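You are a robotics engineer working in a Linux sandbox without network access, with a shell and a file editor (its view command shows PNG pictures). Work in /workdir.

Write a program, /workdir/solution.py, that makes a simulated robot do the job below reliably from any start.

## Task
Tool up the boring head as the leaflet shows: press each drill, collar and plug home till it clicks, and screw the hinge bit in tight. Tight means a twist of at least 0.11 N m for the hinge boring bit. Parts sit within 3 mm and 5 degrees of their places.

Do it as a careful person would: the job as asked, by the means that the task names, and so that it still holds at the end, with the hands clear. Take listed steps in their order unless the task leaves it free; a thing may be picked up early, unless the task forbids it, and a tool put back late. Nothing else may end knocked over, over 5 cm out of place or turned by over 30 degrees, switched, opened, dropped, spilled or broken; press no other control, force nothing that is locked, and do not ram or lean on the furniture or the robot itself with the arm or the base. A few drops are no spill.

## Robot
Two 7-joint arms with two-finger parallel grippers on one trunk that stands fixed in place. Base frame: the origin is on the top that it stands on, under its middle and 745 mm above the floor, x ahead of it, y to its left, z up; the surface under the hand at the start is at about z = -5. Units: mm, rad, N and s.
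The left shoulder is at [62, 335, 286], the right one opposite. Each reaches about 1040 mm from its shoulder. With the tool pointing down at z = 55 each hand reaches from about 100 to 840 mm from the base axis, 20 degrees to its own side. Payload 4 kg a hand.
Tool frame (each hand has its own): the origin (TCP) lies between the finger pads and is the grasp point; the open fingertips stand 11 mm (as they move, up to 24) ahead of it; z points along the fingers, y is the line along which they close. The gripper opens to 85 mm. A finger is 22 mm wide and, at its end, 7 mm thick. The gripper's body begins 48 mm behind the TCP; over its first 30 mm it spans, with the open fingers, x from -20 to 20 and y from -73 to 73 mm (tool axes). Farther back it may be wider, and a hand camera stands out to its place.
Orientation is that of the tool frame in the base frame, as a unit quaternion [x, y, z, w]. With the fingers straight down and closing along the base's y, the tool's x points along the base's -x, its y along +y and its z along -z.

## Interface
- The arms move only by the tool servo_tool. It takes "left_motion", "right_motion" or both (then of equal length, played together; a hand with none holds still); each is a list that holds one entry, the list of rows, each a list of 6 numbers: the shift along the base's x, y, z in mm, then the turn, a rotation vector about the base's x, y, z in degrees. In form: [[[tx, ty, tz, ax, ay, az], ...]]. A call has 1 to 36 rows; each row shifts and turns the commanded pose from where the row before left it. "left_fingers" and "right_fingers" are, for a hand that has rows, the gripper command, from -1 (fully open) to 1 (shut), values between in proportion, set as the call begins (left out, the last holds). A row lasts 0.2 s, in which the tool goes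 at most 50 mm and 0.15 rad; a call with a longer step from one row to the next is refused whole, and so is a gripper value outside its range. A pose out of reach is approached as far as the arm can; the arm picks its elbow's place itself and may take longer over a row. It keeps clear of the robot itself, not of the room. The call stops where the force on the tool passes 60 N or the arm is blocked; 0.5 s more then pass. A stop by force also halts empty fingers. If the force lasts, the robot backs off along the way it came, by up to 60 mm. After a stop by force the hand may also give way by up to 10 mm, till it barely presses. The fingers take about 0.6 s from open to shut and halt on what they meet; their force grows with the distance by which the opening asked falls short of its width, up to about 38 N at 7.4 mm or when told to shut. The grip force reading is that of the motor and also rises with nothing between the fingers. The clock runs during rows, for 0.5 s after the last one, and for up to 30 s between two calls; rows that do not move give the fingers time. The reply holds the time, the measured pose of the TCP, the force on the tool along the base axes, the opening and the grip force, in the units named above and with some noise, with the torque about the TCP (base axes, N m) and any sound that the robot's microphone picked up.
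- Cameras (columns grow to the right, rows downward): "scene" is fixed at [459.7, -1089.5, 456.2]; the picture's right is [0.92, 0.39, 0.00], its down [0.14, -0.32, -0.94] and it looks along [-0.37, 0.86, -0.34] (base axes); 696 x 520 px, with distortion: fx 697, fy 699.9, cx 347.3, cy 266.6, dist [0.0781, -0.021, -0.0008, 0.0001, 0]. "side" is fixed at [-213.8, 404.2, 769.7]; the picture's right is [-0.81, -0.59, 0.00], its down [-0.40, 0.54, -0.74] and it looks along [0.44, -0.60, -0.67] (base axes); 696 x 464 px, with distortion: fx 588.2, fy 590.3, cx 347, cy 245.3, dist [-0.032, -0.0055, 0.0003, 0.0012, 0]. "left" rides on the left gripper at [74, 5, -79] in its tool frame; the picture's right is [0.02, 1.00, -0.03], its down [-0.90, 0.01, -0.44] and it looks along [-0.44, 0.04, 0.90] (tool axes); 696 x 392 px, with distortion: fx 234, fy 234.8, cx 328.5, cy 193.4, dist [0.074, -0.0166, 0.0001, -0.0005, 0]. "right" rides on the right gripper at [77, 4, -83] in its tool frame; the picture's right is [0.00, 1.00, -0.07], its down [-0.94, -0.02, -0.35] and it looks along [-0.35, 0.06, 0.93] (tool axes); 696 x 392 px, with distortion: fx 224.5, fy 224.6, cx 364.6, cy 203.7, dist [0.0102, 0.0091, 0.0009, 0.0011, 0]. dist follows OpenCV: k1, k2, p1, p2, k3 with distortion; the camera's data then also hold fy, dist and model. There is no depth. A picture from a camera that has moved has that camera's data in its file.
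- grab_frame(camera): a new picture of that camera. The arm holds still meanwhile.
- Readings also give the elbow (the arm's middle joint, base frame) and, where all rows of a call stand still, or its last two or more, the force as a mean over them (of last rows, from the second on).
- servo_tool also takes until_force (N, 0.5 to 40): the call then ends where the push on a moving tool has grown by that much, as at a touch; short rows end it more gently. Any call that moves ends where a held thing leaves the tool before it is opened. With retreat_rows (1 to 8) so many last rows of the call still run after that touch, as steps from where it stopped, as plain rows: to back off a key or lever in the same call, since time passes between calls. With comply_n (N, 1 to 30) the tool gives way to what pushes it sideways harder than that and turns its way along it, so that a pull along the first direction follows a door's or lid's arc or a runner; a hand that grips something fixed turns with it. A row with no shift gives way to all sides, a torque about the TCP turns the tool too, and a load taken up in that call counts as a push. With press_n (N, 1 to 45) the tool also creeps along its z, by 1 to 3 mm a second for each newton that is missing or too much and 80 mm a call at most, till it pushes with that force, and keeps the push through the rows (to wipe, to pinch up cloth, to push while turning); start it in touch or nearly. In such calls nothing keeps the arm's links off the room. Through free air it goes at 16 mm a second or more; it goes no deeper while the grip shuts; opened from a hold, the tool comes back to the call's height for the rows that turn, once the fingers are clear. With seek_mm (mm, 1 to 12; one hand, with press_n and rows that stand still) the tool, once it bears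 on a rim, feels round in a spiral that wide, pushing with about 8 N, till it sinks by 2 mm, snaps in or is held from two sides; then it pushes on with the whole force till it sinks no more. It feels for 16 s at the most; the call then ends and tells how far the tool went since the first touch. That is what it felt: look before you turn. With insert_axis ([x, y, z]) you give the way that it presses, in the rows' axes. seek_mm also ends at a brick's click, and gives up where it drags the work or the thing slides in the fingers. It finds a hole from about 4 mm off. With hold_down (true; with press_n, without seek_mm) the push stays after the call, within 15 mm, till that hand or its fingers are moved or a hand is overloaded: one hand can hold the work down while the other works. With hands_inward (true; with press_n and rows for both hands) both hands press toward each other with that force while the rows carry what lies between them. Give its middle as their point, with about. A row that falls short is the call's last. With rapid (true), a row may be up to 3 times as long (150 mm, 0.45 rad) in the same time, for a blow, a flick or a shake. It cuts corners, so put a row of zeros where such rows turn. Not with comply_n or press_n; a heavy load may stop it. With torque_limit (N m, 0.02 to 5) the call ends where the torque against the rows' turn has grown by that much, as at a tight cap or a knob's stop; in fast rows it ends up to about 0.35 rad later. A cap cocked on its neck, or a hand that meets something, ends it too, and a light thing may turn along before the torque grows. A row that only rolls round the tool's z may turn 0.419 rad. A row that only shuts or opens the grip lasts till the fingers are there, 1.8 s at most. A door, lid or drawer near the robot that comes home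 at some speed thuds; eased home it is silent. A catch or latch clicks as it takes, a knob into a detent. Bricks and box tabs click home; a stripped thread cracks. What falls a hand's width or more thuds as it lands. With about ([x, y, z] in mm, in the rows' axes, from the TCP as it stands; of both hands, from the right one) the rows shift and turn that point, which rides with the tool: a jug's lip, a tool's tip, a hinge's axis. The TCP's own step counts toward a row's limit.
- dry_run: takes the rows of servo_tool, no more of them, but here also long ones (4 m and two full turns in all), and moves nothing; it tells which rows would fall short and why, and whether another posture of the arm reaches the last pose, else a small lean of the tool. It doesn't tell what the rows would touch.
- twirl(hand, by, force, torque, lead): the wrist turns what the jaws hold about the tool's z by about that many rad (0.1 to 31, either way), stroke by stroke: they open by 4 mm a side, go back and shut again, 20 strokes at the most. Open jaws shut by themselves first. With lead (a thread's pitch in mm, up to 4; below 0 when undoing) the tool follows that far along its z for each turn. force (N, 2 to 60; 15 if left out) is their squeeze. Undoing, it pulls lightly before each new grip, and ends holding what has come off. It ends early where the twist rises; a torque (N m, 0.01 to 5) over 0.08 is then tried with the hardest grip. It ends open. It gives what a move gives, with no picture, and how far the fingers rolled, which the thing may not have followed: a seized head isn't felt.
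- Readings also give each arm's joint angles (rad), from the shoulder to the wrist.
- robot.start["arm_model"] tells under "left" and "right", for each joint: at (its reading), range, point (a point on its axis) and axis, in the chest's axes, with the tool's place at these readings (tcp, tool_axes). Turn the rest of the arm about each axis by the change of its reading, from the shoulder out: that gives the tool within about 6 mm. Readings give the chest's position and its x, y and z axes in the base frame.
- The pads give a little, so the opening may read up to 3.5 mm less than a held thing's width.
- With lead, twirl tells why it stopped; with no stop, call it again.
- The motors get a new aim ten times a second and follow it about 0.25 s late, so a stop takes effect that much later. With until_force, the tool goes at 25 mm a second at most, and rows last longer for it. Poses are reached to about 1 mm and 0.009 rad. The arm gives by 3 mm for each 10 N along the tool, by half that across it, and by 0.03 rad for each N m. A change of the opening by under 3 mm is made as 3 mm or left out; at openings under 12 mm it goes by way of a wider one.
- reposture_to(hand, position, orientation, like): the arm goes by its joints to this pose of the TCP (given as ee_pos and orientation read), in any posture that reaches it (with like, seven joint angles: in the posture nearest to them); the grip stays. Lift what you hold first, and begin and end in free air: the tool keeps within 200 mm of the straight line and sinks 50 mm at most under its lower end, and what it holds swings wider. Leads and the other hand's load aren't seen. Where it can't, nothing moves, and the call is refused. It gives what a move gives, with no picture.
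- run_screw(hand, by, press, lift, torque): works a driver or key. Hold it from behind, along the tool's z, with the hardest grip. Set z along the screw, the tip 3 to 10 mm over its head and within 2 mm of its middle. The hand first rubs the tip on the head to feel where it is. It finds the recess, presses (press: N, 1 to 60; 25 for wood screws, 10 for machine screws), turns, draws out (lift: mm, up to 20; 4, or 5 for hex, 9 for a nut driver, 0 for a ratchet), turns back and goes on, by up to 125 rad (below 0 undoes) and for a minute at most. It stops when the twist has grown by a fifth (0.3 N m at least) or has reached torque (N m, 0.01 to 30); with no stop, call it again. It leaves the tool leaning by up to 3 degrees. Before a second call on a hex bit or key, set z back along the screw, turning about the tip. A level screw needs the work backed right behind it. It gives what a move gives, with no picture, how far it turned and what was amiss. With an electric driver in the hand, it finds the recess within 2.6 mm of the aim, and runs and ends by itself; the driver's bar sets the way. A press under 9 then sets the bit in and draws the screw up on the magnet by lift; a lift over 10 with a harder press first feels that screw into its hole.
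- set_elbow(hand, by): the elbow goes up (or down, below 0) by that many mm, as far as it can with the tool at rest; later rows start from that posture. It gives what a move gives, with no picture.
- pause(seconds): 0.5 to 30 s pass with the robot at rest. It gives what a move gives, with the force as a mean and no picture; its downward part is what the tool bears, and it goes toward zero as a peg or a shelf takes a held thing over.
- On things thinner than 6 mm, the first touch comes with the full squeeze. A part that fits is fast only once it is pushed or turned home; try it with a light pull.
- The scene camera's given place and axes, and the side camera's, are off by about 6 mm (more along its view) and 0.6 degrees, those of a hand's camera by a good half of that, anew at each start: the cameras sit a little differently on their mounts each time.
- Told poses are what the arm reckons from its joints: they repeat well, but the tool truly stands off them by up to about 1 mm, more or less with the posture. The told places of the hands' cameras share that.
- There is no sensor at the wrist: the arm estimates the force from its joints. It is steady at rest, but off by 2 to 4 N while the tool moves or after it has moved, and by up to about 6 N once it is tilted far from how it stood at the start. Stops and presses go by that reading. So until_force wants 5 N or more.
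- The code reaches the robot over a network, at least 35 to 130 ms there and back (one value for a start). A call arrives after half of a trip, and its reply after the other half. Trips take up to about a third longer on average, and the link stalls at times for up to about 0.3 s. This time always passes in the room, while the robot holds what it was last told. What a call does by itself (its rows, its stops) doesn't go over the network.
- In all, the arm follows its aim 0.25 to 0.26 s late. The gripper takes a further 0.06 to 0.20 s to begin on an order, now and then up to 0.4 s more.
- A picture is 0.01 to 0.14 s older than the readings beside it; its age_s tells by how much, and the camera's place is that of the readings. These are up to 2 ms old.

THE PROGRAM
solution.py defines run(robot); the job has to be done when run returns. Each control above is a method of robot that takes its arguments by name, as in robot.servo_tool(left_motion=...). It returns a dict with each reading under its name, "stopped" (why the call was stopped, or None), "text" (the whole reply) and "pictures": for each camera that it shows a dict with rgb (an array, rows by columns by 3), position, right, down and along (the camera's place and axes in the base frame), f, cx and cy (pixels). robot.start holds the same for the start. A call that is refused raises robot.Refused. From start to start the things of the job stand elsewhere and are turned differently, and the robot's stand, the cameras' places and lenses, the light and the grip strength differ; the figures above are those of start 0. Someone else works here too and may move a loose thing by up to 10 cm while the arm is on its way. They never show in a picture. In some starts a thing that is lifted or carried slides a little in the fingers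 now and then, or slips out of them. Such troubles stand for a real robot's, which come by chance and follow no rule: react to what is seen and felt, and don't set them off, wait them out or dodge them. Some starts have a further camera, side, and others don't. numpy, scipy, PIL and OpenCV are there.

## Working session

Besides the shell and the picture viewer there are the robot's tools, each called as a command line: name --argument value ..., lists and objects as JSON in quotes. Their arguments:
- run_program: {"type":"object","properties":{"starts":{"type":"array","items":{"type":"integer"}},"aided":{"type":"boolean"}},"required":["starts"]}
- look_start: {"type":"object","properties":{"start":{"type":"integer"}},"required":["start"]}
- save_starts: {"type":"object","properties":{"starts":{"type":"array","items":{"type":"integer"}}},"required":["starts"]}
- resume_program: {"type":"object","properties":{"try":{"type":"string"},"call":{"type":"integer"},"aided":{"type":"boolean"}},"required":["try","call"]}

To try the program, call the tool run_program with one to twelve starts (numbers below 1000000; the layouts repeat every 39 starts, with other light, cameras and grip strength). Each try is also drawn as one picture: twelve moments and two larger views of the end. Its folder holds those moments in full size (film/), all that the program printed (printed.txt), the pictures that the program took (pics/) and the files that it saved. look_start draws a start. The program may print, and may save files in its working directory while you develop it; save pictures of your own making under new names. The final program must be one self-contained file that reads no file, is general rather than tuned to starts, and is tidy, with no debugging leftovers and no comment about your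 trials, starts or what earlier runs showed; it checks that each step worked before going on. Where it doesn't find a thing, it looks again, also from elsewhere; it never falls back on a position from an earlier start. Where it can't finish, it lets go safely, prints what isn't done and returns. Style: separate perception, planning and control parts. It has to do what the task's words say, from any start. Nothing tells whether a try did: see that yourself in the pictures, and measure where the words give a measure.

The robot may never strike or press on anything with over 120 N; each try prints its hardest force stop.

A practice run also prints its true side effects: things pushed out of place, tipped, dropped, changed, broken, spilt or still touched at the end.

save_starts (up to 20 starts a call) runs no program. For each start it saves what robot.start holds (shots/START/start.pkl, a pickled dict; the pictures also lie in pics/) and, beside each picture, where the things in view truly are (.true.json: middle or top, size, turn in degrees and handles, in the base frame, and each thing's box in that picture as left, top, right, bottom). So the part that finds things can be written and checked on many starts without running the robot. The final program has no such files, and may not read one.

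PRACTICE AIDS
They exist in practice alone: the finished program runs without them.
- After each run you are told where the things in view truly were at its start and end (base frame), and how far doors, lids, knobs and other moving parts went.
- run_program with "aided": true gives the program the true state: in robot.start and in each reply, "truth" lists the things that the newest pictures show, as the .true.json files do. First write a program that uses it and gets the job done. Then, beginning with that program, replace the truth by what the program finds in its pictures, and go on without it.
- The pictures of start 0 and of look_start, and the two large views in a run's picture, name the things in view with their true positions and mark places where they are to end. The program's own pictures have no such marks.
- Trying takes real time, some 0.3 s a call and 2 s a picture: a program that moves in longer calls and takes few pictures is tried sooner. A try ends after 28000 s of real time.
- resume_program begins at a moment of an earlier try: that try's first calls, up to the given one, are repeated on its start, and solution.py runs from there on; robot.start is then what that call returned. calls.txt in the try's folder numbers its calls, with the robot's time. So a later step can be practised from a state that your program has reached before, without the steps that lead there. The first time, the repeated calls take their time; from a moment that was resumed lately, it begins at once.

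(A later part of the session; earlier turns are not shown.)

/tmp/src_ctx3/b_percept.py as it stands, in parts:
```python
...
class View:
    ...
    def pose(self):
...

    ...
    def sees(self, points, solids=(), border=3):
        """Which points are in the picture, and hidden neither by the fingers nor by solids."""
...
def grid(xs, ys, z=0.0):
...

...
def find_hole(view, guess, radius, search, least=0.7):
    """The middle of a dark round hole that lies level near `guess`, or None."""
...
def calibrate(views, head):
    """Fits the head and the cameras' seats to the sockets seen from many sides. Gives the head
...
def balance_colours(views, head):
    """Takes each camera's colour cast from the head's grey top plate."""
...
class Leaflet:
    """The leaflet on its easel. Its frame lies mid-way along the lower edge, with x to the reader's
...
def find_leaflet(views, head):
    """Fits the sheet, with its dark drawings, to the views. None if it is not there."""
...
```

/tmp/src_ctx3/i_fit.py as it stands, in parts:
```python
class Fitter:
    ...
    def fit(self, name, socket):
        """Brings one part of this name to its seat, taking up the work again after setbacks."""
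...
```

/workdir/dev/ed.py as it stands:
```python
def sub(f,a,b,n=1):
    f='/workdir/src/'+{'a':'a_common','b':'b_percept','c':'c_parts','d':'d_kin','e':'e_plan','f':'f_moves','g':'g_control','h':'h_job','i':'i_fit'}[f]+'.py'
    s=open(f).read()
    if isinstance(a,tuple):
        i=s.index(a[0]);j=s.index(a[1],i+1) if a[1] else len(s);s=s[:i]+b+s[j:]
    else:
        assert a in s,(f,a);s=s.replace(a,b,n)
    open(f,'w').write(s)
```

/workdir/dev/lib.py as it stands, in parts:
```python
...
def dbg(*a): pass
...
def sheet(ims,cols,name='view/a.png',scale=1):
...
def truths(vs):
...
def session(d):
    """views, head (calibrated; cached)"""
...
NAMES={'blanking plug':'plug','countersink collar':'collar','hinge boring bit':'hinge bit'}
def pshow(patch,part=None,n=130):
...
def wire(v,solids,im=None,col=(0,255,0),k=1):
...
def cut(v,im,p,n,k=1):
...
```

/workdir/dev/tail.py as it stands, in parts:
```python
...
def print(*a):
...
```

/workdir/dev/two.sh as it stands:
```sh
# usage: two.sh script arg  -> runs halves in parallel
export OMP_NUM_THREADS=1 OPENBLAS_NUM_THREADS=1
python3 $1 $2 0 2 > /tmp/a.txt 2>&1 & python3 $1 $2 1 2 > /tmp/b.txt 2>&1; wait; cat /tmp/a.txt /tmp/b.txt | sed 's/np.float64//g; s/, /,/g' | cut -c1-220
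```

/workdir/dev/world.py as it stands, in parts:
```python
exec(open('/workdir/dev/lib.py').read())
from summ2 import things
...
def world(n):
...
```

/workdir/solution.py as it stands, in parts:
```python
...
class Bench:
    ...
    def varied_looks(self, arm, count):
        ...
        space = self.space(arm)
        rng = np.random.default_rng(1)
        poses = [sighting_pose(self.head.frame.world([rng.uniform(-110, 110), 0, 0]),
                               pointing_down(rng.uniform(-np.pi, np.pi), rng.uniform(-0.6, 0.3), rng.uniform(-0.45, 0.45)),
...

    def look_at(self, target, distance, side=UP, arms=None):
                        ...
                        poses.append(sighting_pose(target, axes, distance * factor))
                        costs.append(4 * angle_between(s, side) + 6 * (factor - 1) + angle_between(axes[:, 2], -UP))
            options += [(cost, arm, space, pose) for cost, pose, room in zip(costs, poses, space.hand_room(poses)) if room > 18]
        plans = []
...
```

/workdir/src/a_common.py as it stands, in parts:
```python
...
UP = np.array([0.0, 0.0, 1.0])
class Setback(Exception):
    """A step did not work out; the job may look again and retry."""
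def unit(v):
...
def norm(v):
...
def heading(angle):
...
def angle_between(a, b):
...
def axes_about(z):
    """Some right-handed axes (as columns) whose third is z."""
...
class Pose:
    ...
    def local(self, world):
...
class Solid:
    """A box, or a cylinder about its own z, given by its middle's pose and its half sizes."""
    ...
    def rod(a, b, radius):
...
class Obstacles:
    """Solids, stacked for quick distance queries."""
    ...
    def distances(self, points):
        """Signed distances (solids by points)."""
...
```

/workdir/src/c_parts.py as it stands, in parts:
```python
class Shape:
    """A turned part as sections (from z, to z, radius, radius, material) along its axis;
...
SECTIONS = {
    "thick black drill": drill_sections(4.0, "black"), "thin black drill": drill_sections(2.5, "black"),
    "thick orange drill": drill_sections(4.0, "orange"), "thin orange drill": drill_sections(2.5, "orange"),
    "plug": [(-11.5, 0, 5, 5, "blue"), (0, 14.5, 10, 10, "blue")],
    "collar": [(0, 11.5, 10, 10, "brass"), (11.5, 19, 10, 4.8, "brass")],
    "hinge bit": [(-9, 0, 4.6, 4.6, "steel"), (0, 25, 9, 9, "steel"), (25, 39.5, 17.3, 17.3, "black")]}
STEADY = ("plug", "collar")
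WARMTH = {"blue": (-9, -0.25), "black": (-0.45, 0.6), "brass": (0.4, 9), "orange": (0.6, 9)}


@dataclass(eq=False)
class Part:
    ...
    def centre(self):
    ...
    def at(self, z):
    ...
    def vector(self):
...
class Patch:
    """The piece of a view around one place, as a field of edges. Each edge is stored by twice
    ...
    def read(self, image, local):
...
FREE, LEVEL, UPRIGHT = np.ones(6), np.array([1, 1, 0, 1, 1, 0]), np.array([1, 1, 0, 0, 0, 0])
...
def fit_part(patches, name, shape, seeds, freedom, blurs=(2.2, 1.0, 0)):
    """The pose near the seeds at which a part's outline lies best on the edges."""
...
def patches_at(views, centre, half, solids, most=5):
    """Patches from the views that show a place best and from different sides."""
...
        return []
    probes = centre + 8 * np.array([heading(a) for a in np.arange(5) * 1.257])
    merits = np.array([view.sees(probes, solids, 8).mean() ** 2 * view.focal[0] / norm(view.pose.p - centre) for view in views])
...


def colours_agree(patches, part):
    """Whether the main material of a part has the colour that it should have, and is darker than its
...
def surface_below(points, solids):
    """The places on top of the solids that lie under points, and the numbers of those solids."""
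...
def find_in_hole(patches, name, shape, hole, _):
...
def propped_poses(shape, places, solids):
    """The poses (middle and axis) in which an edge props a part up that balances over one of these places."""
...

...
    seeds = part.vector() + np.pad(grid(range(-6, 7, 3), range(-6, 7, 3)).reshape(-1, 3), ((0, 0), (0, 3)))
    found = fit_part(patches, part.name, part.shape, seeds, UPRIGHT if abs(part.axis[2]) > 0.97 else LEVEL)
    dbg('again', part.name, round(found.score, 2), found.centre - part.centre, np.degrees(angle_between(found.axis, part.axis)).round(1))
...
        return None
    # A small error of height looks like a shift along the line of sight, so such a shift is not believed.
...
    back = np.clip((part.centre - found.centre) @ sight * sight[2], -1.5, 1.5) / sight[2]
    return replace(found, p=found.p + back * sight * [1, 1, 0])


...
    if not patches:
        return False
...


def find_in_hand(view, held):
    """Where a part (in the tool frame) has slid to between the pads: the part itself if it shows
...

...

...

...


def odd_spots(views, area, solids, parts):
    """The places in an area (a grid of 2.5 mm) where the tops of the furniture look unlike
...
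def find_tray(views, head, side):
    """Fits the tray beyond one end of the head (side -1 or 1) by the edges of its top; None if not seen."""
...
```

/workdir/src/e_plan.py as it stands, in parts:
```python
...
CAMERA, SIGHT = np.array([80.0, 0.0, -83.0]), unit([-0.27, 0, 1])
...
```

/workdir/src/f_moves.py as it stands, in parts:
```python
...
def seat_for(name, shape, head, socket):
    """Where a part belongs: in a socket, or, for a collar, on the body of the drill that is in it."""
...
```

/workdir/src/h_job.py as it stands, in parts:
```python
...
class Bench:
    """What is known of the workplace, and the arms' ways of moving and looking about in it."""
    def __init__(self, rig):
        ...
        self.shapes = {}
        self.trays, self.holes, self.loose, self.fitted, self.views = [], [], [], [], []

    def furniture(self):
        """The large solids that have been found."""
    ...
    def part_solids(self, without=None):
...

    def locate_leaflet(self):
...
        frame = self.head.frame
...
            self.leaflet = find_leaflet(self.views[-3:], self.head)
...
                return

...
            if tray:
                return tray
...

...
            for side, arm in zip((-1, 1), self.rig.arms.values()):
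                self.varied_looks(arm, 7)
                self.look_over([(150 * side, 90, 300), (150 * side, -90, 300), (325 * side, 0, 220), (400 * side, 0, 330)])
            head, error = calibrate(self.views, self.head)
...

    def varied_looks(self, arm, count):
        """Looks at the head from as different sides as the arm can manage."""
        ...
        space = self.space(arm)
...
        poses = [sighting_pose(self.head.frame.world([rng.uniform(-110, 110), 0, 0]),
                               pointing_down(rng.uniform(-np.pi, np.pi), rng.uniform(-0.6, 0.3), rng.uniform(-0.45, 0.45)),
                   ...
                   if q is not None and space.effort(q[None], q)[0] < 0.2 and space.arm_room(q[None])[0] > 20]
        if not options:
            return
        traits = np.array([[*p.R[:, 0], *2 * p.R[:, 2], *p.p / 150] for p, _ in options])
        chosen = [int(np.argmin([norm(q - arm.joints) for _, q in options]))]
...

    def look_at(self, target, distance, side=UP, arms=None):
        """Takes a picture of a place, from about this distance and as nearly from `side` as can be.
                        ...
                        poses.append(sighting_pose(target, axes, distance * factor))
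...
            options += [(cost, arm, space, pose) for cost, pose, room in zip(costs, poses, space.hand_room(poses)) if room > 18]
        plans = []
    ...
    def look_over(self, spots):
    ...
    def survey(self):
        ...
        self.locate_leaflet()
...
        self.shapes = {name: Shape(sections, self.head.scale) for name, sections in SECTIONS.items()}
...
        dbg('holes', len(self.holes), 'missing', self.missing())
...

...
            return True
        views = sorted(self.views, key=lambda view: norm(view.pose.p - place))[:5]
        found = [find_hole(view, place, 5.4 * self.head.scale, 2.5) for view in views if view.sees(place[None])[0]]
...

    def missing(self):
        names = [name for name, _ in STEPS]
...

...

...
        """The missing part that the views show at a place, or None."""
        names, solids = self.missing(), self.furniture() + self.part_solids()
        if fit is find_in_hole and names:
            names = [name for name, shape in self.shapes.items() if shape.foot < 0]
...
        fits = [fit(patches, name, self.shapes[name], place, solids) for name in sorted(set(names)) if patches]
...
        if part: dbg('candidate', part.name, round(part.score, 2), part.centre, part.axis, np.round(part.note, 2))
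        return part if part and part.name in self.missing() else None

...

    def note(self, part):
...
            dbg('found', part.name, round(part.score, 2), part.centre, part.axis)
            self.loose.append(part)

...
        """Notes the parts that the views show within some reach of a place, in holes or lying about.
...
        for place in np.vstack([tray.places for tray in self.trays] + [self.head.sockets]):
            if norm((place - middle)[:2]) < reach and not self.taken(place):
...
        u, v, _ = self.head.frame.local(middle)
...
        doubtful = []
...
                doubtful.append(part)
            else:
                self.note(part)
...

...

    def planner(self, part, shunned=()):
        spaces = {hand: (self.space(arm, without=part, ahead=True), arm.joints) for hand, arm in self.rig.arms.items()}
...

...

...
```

```bash
cd /workdir && export OMP_NUM_THREADS=1 OPENBLAS_NUM_THREADS=1 && cat > dev/t.py <<'E'
from ed import sub
sub('c',('def find_again(','def find_in_hand('),'''def find_again(views, part, solids):
    """Where exactly close views show a known part; None if it is no longer there."""
    patches = [Patch(view, part.centre, 22 + part.shape.top - part.shape.middle, solids) for view in views]
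    seeds = part.vector() + np.pad(grid(range(-6, 7, 3), range(-6, 7, 3)).reshape(-1, 3), ((0, 0), (0, 3)))
    found = fit_part(patches, part.name, part.shape, seeds, UPRIGHT if abs(part.axis[2]) > 0.97 else LEVEL)
    dbg('again', part.name, round(found.score, 2), found.centre - part.centre, np.degrees(angle_between(found.axis, part.axis)).round(1))
    least = 0.42 if part.upright and part.name in STEADY else 0.22
    plain = found.score > least + 0.08 and norm(found.centre - part.centre) < 3
    if found.score < least or not plain and not colours_agree(patches, found):
        return None
    # A small error of height looks like a shift along the line of sight, so such a shift is not believed.
    sight = unit(found.centre - views[-1].pose.p)
    back = np.clip((part.centre - found.centre) @ sight * sight[2], -1.5, 1.5) / sight[2]
    return replace(found, p=found.p + back * sight * [1, 1, 0])


def is_in_place(views, part, solids):
    """Whether the views show an upright part, by its outline and its colour, just where it should be."""
    patches = patches_at(views, part.centre + 15 * UP, 62, solids)
    if not patches:
        return False
    found = find_in_hole(patches, part.name, part.shape, part.p, solids)
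    dbg('in place', part.name, round(found.score, 2), colours_agree(patches, found), round(norm(found.p - part.p), 1))
    return found.score > 0.22 and norm(found.p - part.p) < 3 and colours_agree(patches, found)


''')
sub('f','''STEADY = ("plug", "collar")


''','')
sub('c','WARMTH = {','STEADY = ("plug", "collar")\nWARMTH = {')
sub('h',('    def part_at(self','    def planner(self'),'''    def part_at(self, views, place, fit, least):
        """The missing part that the views show at a place, or None."""
        names, solids = self.missing(), self.furniture() + self.part_solids()
        if fit is find_in_hole and names:
            names = [name for name, shape in self.shapes.items() if shape.foot < 0]
        patches = patches_at(views, place + 15 * UP, 62, solids, 6) if names else []
        fits = [fit(patches, name, self.shapes[name], place, solids) for name in sorted(set(names)) if patches]
        fits = [part for part in fits if part.score > least and colours_agree(patches, part)
                and sum(norm(part.centre - spot) < 8 for spot in self.empty_grips) < 2]
        part = max(fits, key=lambda part: part.score, default=None)
        if part: dbg('candidate', part.name, round(part.score, 2), part.centre, part.axis, np.round(part.note, 2))
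        return part if part and part.name in self.missing() else None

    def is_new(self, part):
        return bool(part) and part.name in self.missing() and not self.taken(part.centre - 8 * UP)

    def note(self, part):
        if self.is_new(part):
            dbg('found', part.name, round(part.score, 2), part.centre, part.axis)
            self.loose.append(part)

    def recognise(self, views, middle, reach, sure):
        """Notes the parts that the views show within some reach of a place, in holes or lying about.
        Those lying about with a score under `sure` are given back instead, the likeliest first."""
        for place in np.vstack([tray.places for tray in self.trays] + [self.head.sockets]):
            if norm((place - middle)[:2]) < reach and not self.taken(place):
                self.note(self.part_at(views, place, find_in_hole, 0.27))
        u, v, _ = self.head.frame.local(middle)
        area = grid(np.arange(-635, 635, 2.5), np.arange(-325, 455, 2.5))
        area = area[np.abs(area[:, 0, 1] - np.clip(v, -300, 400)) < reach][:, np.abs(area[0, :, 0] - np.clip(u, -600, 600)) < reach]
        doubtful = []
        for spot in odd_spots(views, self.head.frame.world(area), self.furniture(), self.part_solids())[:16]:
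            part = None if self.taken(spot) else self.part_at(views, spot, find_resting, 0.16)
            if part and part.score < sure:
                doubtful.append(part)
            else:
                self.note(part)
        doubtful.sort(key=lambda part: -part.score)
        return [part for i, part in enumerate(doubtful) if all(norm(part.centre - p.centre) > 15 for p in doubtful[:i])]

    def examine(self, part, least):
        """Looks closely, from three sides, at what may be a part, and notes it if it is one."""
        across, since = unit(np.cross(part.axis + 0.01 * self.head.frame.R[:, 0], UP)), len(self.views)
        self.loose.append(part)
        for side in (across, np.cross(across, UP), -across):
            self.look_at(part.centre, 170, UP + 0.5 * side)
        self.loose.remove(part)
        if len(self.views) > since + 1:
            place = surface_below(part.centre[None], self.furniture())[0][0]
            place[2] = min(place[2], part.centre[2])
            self.note(self.part_at(self.views[since:], place, find_resting, least))

    def search_rounds(self, last_seen):
        """Series of looks, each with the middle and the reach of the area that it covers, and
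        the score that a find must have: close by first, then all over the bench."""
        frame = self.head.frame
        wide = [([(frame.world([u, v, -80]), distance) for u in us for v in vs], frame.p, 640, least) for us, vs, distance, least in
                (((-420, -140, 140, 420), (-120, 110), 300, 0.27), ((520, 280, 0, -280, -520), (-200, 0, 200), 230, 0.24))]
        if last_seen is None:
            return wide
        middle = np.append(last_seen[:2], self.head.bench_z)
        near = [([(middle + aside * heading(a), distance, UP + 0.45 * heading(a)) for a in self.head.yaw + np.radians(angles)],
                 middle, 200 + aside, least) for angles, aside, distance, least in
                (((60, 180, 300), 0, 270, 0.3), ((0, 120, 240), 60, 230, 0.26), ((45, 135, 225, 315), 60, 180, 0.2))]
        return [near[0], near[1], wide[0], near[2], wide[1]]

    def search(self, name, last_seen):
        """Looks for a part that is not where it was, until one more of this name is known."""
        since, lost = len(self.views), self.missing().count(name)
        for looks, middle, reach, least in self.search_rounds(last_seen):
            for look in looks:
                self.look_at(*look)
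            for part in self.recognise(self.views[since:], middle, reach, np.inf)[:3]:
                if self.is_new(part) and self.missing().count(name) == lost:
                    self.examine(part, least)
            if self.missing().count(name) < lost:
                return

    def confirm(self, part, views):
        """Whether a part is seen in its seat, in these views or else in further ones."""
        solids = self.furniture() + self.part_solids(part)
        for way in (0, 0.6, -0.6):
            view = way and self.look_at(part.centre, 190, UP + way * self.head.frame.R[:, 1])
            views = views + [view] * bool(view)
            if is_in_place(views, part, solids):
                return True
        return False

''')
sub('h',('    def find_again(self',None),'''    def find_again(self, views, part):
        return find_again(views, part, self.furniture() + self.part_solids(part))


''')
sub('h','''                        costs.append(4 * angle_between(s, side) + 6 * (factor - 1) + angle_between(axes[:, 2], -UP))
''','''                        stale = any(norm(view.pose.p - poses[-1].world(CAMERA)) < 0.25 * distance for view in self.views[-3:])
                        costs.append(4 * angle_between(s, side) + 6 * (factor - 1) + angle_between(axes[:, 2], -UP) + 4 * stale)
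''')
sub('c','''    probes = centre + 8''','''    if not views:
        return []
    probes = centre + 8''')
sub('h',('    def locate_leaflet(self):','    def varied_looks'),'''    def locate_leaflet(self):
        """If it is not found, the room where it might stand stays barred."""
        frame = self.head.frame
        for places, distance in (((-90, 70), 380), ((-180, 0, 180), 420)):
            for along in places:
                self.look_at(frame.world([along, 230, 20]), distance, frame.R @ [0, -0.6, 0.8])
            self.leaflet = find_leaflet(self.views[-3:], self.head)
            if self.leaflet:
                return

    def locate_tray(self, side):
        for looks in ([], [(325 * side, v, 240) for v in (-70, 70)], [(u * side, 0, 280) for u in (250, 400)]):
            self.look_over(looks)
            tray = find_tray(self.views, self.head, side)
            if tray:
                return tray
        raise Setback("a tray was not found")

    def calibrate_cameras(self):
        for _ in range(3):
            for side, arm in zip((-1, 1), self.rig.arms.values()):
                self.varied_looks(arm, 7)
                self.look_over([(150 * side, 90, 300), (150 * side, -90, 300), (325 * side, 0, 220), (400 * side, 0, 330)])
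            head, error = calibrate(self.views, self.head)
            dbg('head', head.vector(), error)
            if error < 0.6:
                self.head = head
                return balance_colours(self.views, head)
        raise Setback("the sockets of the head could not be measured")

''')
sub('h','rng = np.random.default_rng(1)\n        poses = [sighting','rng = np.random.default_rng(len(self.views))\n        poses = [sighting')
sub('h','''        traits = np.array([[*p.R''','''        if not options:
            return
        traits = np.array([[*p.R''')
sub('h',('        for side, arm in zip((-1, 1), self.rig.arms.values()):\n            self.varied_looks(arm, 7)\n            self.look_over([(150 * side, 90, 300), (150 * side, -90, 300), (325 * side, 0, 220), (400 * side, 0, 330)])\n        self.head, error','    def missing(self)'),'''        self.calibrate_cameras()
        self.shapes = {name: Shape(sections, self.head.scale) for name, sections in SECTIONS.items()}
        self.trays = [self.locate_tray(side) for side in (-1, 1)]
        doubtful = self.recognise(self.views, self.head.frame.p, 640, 0.33)
        self.holes = [place for tray in self.trays for place in tray.places if self.has_hole(place)]
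        for part in doubtful[:4]:
            if self.is_new(part):
                self.examine(part, 0.27)
        dbg('holes', len(self.holes), 'missing', self.missing())
        for name in self.missing():
            if name in self.missing():
                self.search(name, None)

    def has_hole(self, place):
        if any(norm(part.p - place) < 3 and part.shape.foot < 0 for part in self.loose):
            return True
        views = sorted(self.views, key=lambda view: norm(view.pose.p - place))[:5]
        found = [find_hole(view, place, 5.4 * self.head.scale, 2.5) for view in views if view.sees(place[None])[0]]
        return sum(hole is not None for hole in found) > 1 and not self.taken(place)

''')
E
PYTHONPATH=dev python3 dev/t.py; cat > dev/surv.py <<'E'
exec(open('/workdir/dev/world.py').read().split("if __name__")[0])
ds=sum([sorted(glob.glob(f'runs/{r}_start*')) for r in sys.argv[1].split(',')],[])[int(sys.argv[2])::int(sys.argv[3])]
S={};IP={}
for d in ds:
    L=open(d+'/log.txt').read()
    if '# MOVE' not in L: continue
    vs,H=session(d);n=L.split('# head')[0].count(' LOOK ');V=vs[:n]
    b=Bench(None);b.head=H;b.views=V;b.shapes={k:Shape(x,H.scale) for k,x in SECTIONS.items()};b.trays=[find_tray(V,H,s) for s in(-1,1)]
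    T=[t for t in truths(V)]
    for lf in [x for x in T if 'leaf' in x['name']]:
        a=np.radians(lf['yaw']);c=np.array(lf['centre'])-heading(a+np.pi/2)*lf['size'][1]/2
        b.leaflet=Leaflet.at([c[0],c[1],a,lf['size'][0]/400],H.bench_z)
    db=b.recognise(V,H.frame.p,640,0.33)
    for p in b.loose:
        e=min([norm(p.centre-t['centre']) for t in T if NAMES.get(t['name'],t['name'])==p.name]+[999]);S.setdefault(p.name,[]).append(p.score)
        if e>4.5: print(d,'WRONG',p.name,round(p.score,2),round(e,1))
    if b.missing(): print(d,'missing',b.missing(),[(p.name,round(p.score,2),round(min(norm(p.centre-t['centre']) for t in T if NAMES.get(t['name'],t['name'])==p.name))) for p in db[:3]],flush=True)
    LOG=[];dbg=lambda *a:LOG.append(a);b.loose=[]
    for blk in L.split('# MOVE ')[1:]:
        m=re.match(r'(.*?) (\d) (left|right) (seat|thread)',blk)
        if m and '# PUT' in blk and ('# PUT True' in blk or m[4]=='thread') and '!!' not in blk.split('# PUT')[0]:
            i=int(re.search(r'LOOK \w+ view (\d+)',blk.split('# PUT')[1])[1]);p=seat_for(m[1],b.shapes[m[1]],H,int(m[2])).part;so=b.furniture()+b.part_solids()
            ok=is_in_place([vs[i]],p,so);IP.setdefault(p.name[-5:],[]).append((ok,LOG[-1][2:]));bad=is_in_place(V,p,so);b.fitted.append(p)
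            if bad: print('empty seat taken for filled',d,p.name,LOG[-1])
for k in S: print(k,len(S[k]),np.sort(S[k])[:4])
for k in IP: print(k,len(IP[k]),[x[1] for x in IP[k] if not x[0]])
E
time sh dev/two.sh dev/surv.py 021,022 | sed 's/np\.//g'
```

```text
Traceback (most recent call last):
  File "/workdir/dev/surv.py",line 13,in <module>
    db=b.recognise(V,H.frame.p,640,0.33)
  File "<string>",line 1921,in recognise
  File "<string>",line 1903,in part_at
AttributeError: 'Bench' object has no attribute 'empty_grips'
Traceback (most recent call last):
  File "/workdir/dev/surv.py",line 13,in <module>
    db=b.recognise(V,H.frame.p,640,0.33)
  File "<string>",line 1921,in recognise
  File "<string>",line 1903,in part_at
AttributeError: 'Bench' object has no attribute 'empty_grips'
real	0m7.481s
user	0m12.523s
sys	0m0.418s
```

```bash
cd /workdir && export OMP_NUM_THREADS=1 OPENBLAS_NUM_THREADS=1 && grep -c empty_grips src/h_job.py; cat > dev/t.py <<'E'
from ed import sub
s=open('/workdir/src/h_job.py').read()
if 'self.empty_grips = []' not in s:
    sub('h','''self.fitted, self.views = [], [], [], [], []
''','''self.fitted, self.views = [], [], [], [], []
        self.empty_grips = []
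''')
E
PYTHONPATH=dev python3 dev/t.py; time sh dev/two.sh dev/surv.py 021,022 | sed 's/np\.//g'
```

```text
1
runs/022_start28 missing ['hinge bit'] [('hinge bit',0.18,19)]
thin orange drill 18 [0.37 0.39 0.39 0.39]
thin black drill 27 [0.36 0.36 0.37 0.37]
thick orange drill 9 [0.35 0.36 0.36 0.39]
thick black drill 9 [0.35 0.35 0.36 0.37]
plug 18 [0.47 0.47 0.49 0.49]
collar 18 [0.55 0.56 0.57 0.57]
hinge bit 8 [0.35 0.41 0.44 0.45]
drill 49 [(0.2,True_,(0.6)),(0.2,True,(1.4)),(0.26,False_,(1.4)),(0.21,True_,(0.9)),(0.19,True_,(1.4))]
plug 16 []
ollar 14 []
e bit 5 []
runs/021_start21 WRONG hinge bit 0.48 33.2
runs/022_start29 WRONG plug 0.39 9.8
runs/022_start4 missing ['hinge bit'] [('hinge bit',0.25,31),('hinge bit',0.21,707)]
thick black drill 10 [0.31 0.36 0.38 0.4 ]
thin black drill 30 [0.36 0.37 0.39 0.4 ]
thin orange drill 20 [0.36 0.38 0.39 0.39]
thick orange drill 10 [0.38 0.38 0.38 0.39]
plug 20 [0.39 0.49 0.5  0.51]
collar 20 [0.54 0.55 0.55 0.57]
hinge bit 9 [0.37 0.42 0.42 0.45]
drill 53 [(0.19,True_,(1.1)),(0.22,True_,(1.3)),(0.22,False_,(1.5)),(0.3,False_,(0.4)),(0.16,True_,(0.7)),(0.2,True_,(1.0)),(0.19,True_,(1.0))]
plug 14 [(0.59,False_,(0.8))]
ollar 13 []
e bit 6 []
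real	3m38.982s
user	6m54.020s
sys	0m2.785s
```

```bash
cd /workdir && export OMP_NUM_THREADS=1 OPENBLAS_NUM_THREADS=1 && cat > dev/t2.py <<'E'
exec(open('/workdir/dev/world.py').read().split("if __name__")[0])
ims=[]
for d,nm in(('runs/022_start28','hinge bit'),('runs/021_start21','hinge bit'),('runs/022_start4','hinge bit'),('runs/022_start29','plug')):
    L=open(d+'/log.txt').read();vs,H=session(d);V=vs[:L.split('# head')[0].count(' LOOK ')]
    b=Bench(None);b.head=H;b.trays=[find_tray(V,H,s) for s in(-1,1)];so=b.furniture();sh=Shape(SECTIONS[nm],H.scale)
    t=max([t for t in truths(V) if NAMES.get(t['name'])==nm],key=lambda t:t['centre'][2]);c=np.array(t['centre'])
    P=patches_at(V,c,62,so,6);tl=np.radians(t['tilt'])
    f=fit_part(P,nm,sh,[[*c,*(heading(np.radians(a))*np.sin(tl)+UP*np.cos(tl))] for a in range(0,360,5)],FREE)
    rims=f.p+sh.points@axes_about(f.axis).T;g=np.sort(Obstacles(so).distances(rims).min(axis=0))
    u,v,_=H.frame.local(c);sp=odd_spots(V,H.frame.world(grid(np.arange(u-100,u+100,2.5),np.arange(v-100,v+100,2.5))),so,[])
    s=min(sp,key=lambda s:norm((s-c)[:2]));reach=4.5*int(2+(sh.top-sh.foot)/16);span=np.arange(-reach,reach+1,4.5)
    pp=np.array(propped_poses(sh,surface_below(s+grid(span,span).reshape(-1,3),so)[0],so));e=norm(pp[:,:3]-f.centre)+20*norm(pp[:,3:]-f.axis)
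    print(d[-2:],(H.frame.local(c)+[0,0,92*H.scale]).round(),t['tilt'],round(f.score,2),f.centre-c,f.axis,'gaps',g[[0,len(g)//12]],'spot',(s-c).round(),'seed',pp[e.argmin()]-f.vector())
    ims+=[pshow(q,None,150) for q in P[:4]]
sheet(ims,8)
E
python3 dev/t2.py
```

```text
28 [-365.  -73.   24.] 107 0.45 [-0.28 -0.38  0.2 ] [-0.41 -0.87 -0.29] gaps [0.87 3.56] spot [-15. -14. -24.] seed [ 0.03  1.45  1.97  0.31  0.72 -0.69]
21 [-427.  -30.   23.] 109 0.52 [-0.46  0.35 -1.36] [-0.23  0.92 -0.32] gaps [-1.33  2.65] spot [ -6.  20. -23.] seed [ 1.79 -3.16 -7.87  0.42  0.04  0.53]
t4 [-432.  -40.   24.] 108 0.34 [-0.73  0.59 -2.39] [-0.1   0.97 -0.2 ] gaps [-1.38  1.51] spot [ -5. -10. -24.] seed [ 0.54  1.25  5.01  0.07 -0.8  -0.78]
29 [-188.  -37.   21.] 90 0.41 [-0.48 -0.4  -0.77] [ 1.   -0.02  0.01] gaps [4.94 6.01] spot [  2.  -0. -15.] seed [ 0.14  2.96 -7.16 -0.19  0.56  0.2 ]
```

View /workdir/view/a.png

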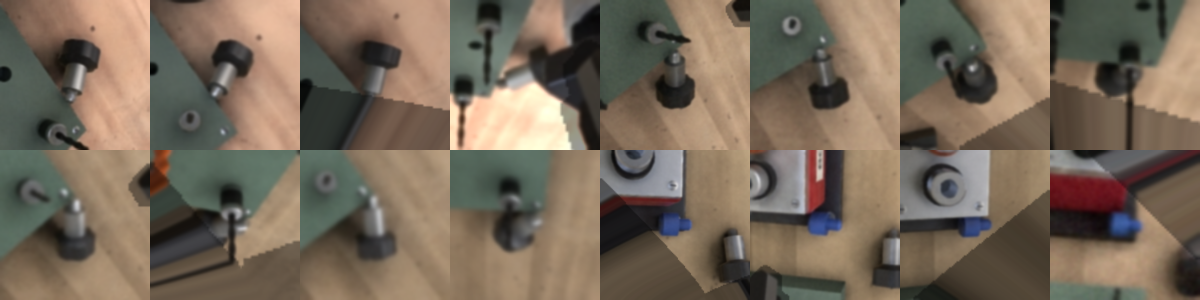

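```bash
cd /workdir && export OMP_NUM_THREADS=1 OPENBLAS_NUM_THREADS=1 && cat > dev/t.py <<'E'
from ed import sub
sub('c',('        slope = slopes[heights.argmin(axis=1)]\n','    poses = np.reshape(poses'),'''        stable = heights <= ndimage.minimum_filter1d(heights + 0.7, 5)
        place, slope = np.nonzero(stable & (np.abs(slopes[:, 0] - shape.lying_slope) > 0.09) & (np.abs(slopes[:, 0]) < 1.35))
        axes = np.cos(slopes[slope]) * heading(angle) + np.sin(slopes[slope]) * UP
        middles = np.column_stack([places[place, :2], heights[place, slope]]) + (shape.middle - shape.balance) * axes
        poses += list(np.hstack([middles, axes]))
''')
sub('b','''        return solids


def find_head''','''        for bolt in self.frame.world(grid([-188, 188], [-38, 38], -86).reshape(-1, 3) * s):
            solids.append(Solid.rod(bolt, bolt + 5 * s * UP, 6 * s))
        return solids


def find_head''')
sub('c','return found.score > 0.22 and norm','return found.score > 0.17 and norm')
E
PYTHONPATH=dev python3 dev/t.py; python3 dev/t2.py | sed 's/.*gaps//'; cat > dev/t.py <<'E'
exec(open('/workdir/dev/lib.py').read())
vs,H=session('runs/021_start21');ims=[]
for sx in(-1,1):
    c=H.frame.world(np.array([sx*188,0,-84])*H.scale);V=sorted([v for v in vs if v.sees(c[None]+8*UP,H.solids(),40)[0]],key=lambda v:norm(v.pose.p-c))[:2]
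    ims+=[cut(v,wire(v,H.solids()[-4:],k=2),c,250,2) for v in V]
sheet(ims,4)
E
python3 dev/t.py
```

```text
 [0.87 3.56] spot [-15. -14. -24.] seed [ 2.56 -0.59 -0.24  0.05 -0.   -0.05]
 [-1.33  2.65] spot [ -6.  20. -23.] seed [ 0.83  1.7   1.64  0.05  0.   -0.02]
 [-1.38  1.51] spot [ -5. -10. -24.] seed [ 2.06  2.64  2.49 -0.09 -0.03 -0.07]
 [0.13 5.23] spot [  5.   2. -15.] seed [ 2.05 -2.37  0.01 -0.03  0.21 -0.16]
```

View /workdir/view/a.png

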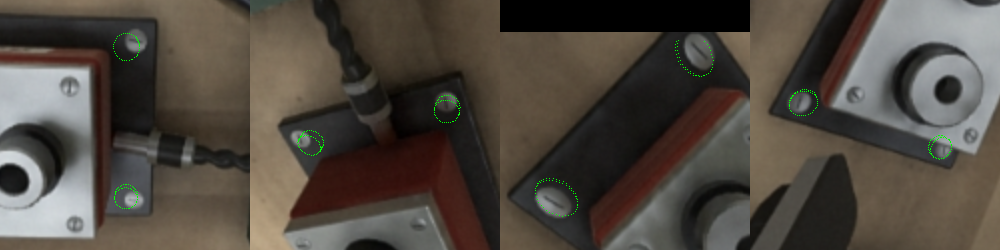

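```bash
cd /workdir && ls -la src dev && wc -l src/*.py && cat dev/build.sh && cat src/a_common.py
```

```text
dev:
total 176
drwxr-xr-x  2 agent agent  4096 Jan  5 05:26 .
drwxr-xr-x 10 agent agent  4096 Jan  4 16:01 ..
-rw-r--r--  1 agent agent   873 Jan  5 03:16 again.py
-rw-r--r--  1 agent agent  1281 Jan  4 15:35 base0.py
-rw-r--r--  1 agent agent   139 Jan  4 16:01 build.sh
-rw-r--r--  1 agent agent  2211 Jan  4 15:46 cam.py
-rw-r--r--  1 agent agent  3752 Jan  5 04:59 cases.py
-rw-r--r--  1 agent agent  1102 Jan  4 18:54 col.py
-rw-r--r--  1 agent agent   414 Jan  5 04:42 d.sh
-rw-r--r--  1 agent agent  2458 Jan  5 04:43 drops.py
-rw-r--r--  1 agent agent   388 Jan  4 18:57 ed.py
-rw-r--r--  1 agent agent  2125 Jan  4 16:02 fake0.py
-rw-r--r--  1 agent agent  1039 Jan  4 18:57 inh.py
-rw-r--r--  1 agent agent   333 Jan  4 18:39 l.sh
-rw-r--r--  1 agent agent   847 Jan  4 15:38 leaf0.py
-rw-r--r--  1 agent agent  4190 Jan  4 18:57 lib.py
-rw-r--r--  1 agent agent   615 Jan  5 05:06 mkposes.py
-rw-r--r--  1 agent agent  1167 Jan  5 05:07 plancases.py
-rw-r--r--  1 agent agent 18214 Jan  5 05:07 poses022.pkl
-rw-r--r--  1 agent agent   668 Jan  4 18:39 rel.py
-rw-r--r--  1 agent agent   387 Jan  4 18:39 s.sh
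-rw-r--r--  1 agent agent   815 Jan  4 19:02 slid.py
-rw-r--r--  1 agent agent   932 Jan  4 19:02 slid2.py
-rw-r--r--  1 agent agent   610 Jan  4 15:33 summ.py
-rw-r--r--  1 agent agent   622 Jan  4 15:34 summ2.py
-rw-r--r--  1 agent agent  1162 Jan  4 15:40 summ3.py
-rw-r--r--  1 agent agent  1960 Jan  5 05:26 surv.py
-rw-r--r--  1 agent agent   331 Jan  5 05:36 t.py
-rw-r--r--  1 agent agent  1424 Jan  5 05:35 t2.py
-rw-r--r--  1 agent agent  3211 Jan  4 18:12 tail.py
-rw-r--r--  1 agent agent   634 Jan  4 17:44 trace.py
-rw-r--r--  1 agent agent   258 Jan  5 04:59 two.sh
-rw-r--r--  1 agent agent  4694 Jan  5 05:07 world.py
-rw-r--r--  1 agent agent  1391 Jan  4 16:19 x_collect.py
-rw-r--r--  1 agent agent  2738 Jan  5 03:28 x_drop.py
-rw-r--r--  1 agent agent   609 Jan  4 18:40 x_rel.py
-rw-r--r--  1 agent agent   423 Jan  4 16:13 x_room.py
-rw-r--r--  1 agent agent   908 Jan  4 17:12 x_sub.py

src:
total 132
drwxr-xr-x  2 agent agent  4096 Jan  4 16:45 .
drwxr-xr-x 10 agent agent  4096 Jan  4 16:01 ..
-rw-r--r--  1 agent agent  4927 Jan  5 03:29 a_common.py
-rw-r--r--  1 agent agent 15603 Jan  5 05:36 b_percept.py
-rw-r--r--  1 agent agent 22719 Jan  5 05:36 c_parts.py
-rw-r--r--  1 agent agent  4843 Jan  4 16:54 d_kin.py
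-rw-r--r--  1 agent agent  9435 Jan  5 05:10 e_plan.py
-rw-r--r--  1 agent agent 16486 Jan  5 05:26 f_moves.py
-rw-r--r--  1 agent agent  7968 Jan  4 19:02 g_control.py
-rw-r--r--  1 agent agent 17080 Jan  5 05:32 h_job.py
-rw-r--r--  1 agent agent  7778 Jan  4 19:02 i_fit.py
   145 src/a_common.py
   327 src/b_percept.py
   428 src/c_parts.py
   101 src/d_kin.py
   179 src/e_plan.py
   309 src/f_moves.py
   186 src/g_control.py
   326 src/h_job.py
   166 src/i_fit.py
  2167 total
cd /workdir; cat src/*.py > solution.py
if [ "$1" != final ]; then cat dev/tail.py $@ >> solution.py; fi
python3 -m py_compile solution.py
"""Tools up a boring head: drills, blanking plugs, countersink collars and a hinge bit.

Units are mm, rad, N and s; everything is in the robot's base frame unless said otherwise.
The file has four parts: perception, planning, control, and the job that ties them together.
"""
from dataclasses import dataclass, replace
from functools import lru_cache
from itertools import islice, product

import cv2
import numpy as np
from scipy import ndimage
from scipy.optimize import least_squares
from scipy.spatial.transform import Rotation

UP = np.array([0.0, 0.0, 1.0])


class Setback(Exception):
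    """A step did not work out; the job may look again and retry."""


def unit(v):
    v = np.asarray(v, float)
    return v / np.maximum(np.linalg.norm(v, axis=-1, keepdims=True), 1e-12)


def norm(v):
    return np.linalg.norm(v, axis=-1)


def turn(rotvec):
    return Rotation.from_rotvec(rotvec).as_matrix()


def rotvec_of(matrix):
    return Rotation.from_matrix(matrix).as_rotvec()


def heading(angle):
    return np.array([np.cos(angle), np.sin(angle), 0.0])


def angle_between(a, b):
    return float(np.arccos(np.clip(unit(a) @ unit(b), -1.0, 1.0)))


def swing(a, b):
    """The shortest rotation that takes direction a to direction b."""
    return turn(unit(np.cross(a, b)) * angle_between(a, b))


def axes_about(z):
    """Some right-handed axes (as columns) whose third is z."""
    x = unit(np.cross([0.0, 1.0, 0.0] if abs(z[2]) > 0.7 else UP, z))
    return np.column_stack([x, np.cross(z, x), z])


@dataclass
class Pose:
    """A rigid frame: its origin p and its axes R (as columns)."""
    p: np.ndarray
    R: np.ndarray

    def world(self, local):
        return np.asarray(local, float) @ self.R.T + self.p

    def local(self, world):
        return (np.asarray(world, float) - self.p) @ self.R

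    def shifted(self, by):
        return Pose(self.p + by, self.R)

    def turned(self, rotation, about):
        return Pose(about + rotation @ (self.p - about), rotation @ self.R)


@dataclass
class Solid:
    """A box, or a cylinder about its own z, given by its middle's pose and its half sizes."""
    pose: Pose
    half: np.ndarray
    round: bool = False

    @staticmethod
    def box(frame, low, high):
        low, high = np.asarray(low, float), np.asarray(high, float)
        return Solid(Pose(frame.world((low + high) / 2), frame.R), (high - low) / 2)

    @staticmethod
    def rod(a, b, radius):
        a, b = np.asarray(a, float), np.asarray(b, float)
        half = np.array([radius, radius, norm(b - a) / 2])
        return Solid(Pose((a + b) / 2, axes_about(unit(b - a))), half, True)

    def entry(self, origin, rays):
        """At what multiple of each ray from the origin it enters the solid (inf if it misses)."""
        o, d = self.pose.local(origin), rays @ self.pose.R + 1e-12
        ends = np.stack([(-self.half - o) / d, (self.half - o) / d])
        near, far = ends.min(axis=0).max(axis=-1), ends.max(axis=0).min(axis=-1)
        if self.round:
            a, b = (d[..., :2] ** 2).sum(-1), d[..., :2] @ o[:2]
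            root = np.sqrt(np.maximum(b * b - a * (o[:2] @ o[:2] - self.half[0] ** 2), 0))
            near, far = np.maximum(near, (-b - root) / a), np.minimum(far, (root - b) / a)
        return np.where((near < far) & (near > 0), near, np.inf)


class Obstacles:
    """Solids, stacked for quick distance queries."""
    FAR = 30.0

    def __init__(self, solids):
        self.p = np.array([s.pose.p for s in solids])
        self.R = np.array([s.pose.R for s in solids])
        self.half = np.array([s.half for s in solids])
        self.round = np.array([s.round for s in solids])

    def _distance(self, points, which):
        """Signed distances of points (n by k by 3) from the n solids numbered in `which`."""
        local = np.abs((points - self.p[which, None]) @ self.R[which])
        is_round = self.round[which]
        local[is_round, :, 0] = np.hypot(local[is_round, :, 0], local[is_round, :, 1])
        local[is_round, :, 1] = 0
        out = local - self.half[which, None]
        return norm(np.maximum(out, 0)) + np.minimum(out.max(axis=-1), 0)

    def distances(self, points):
        """Signed distances (solids by points)."""
        return self._distance(points[None], np.arange(len(self.p)))

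    def clearance(self, p, R, groups):
        """The room around sphere groups that ride on each of the tool poses p, R."""
        room = np.full(len(p), self.FAR)
        for group in groups:
            middle = group[:, :3].mean(axis=0)
            bound = (norm(group[:, :3] - middle) + group[:, 3]).max()
            solid, pose = np.nonzero(self.distances(p + R @ middle) < bound + room)
            centres = p[pose, None] + group[:, :3] @ R[pose].transpose(0, 2, 1)
            np.minimum.at(room, pose, (self._distance(centres, solid) - group[:, 3]).min(axis=1))
        return room


BASE = Pose(np.zeros(3), np.eye(3))
```

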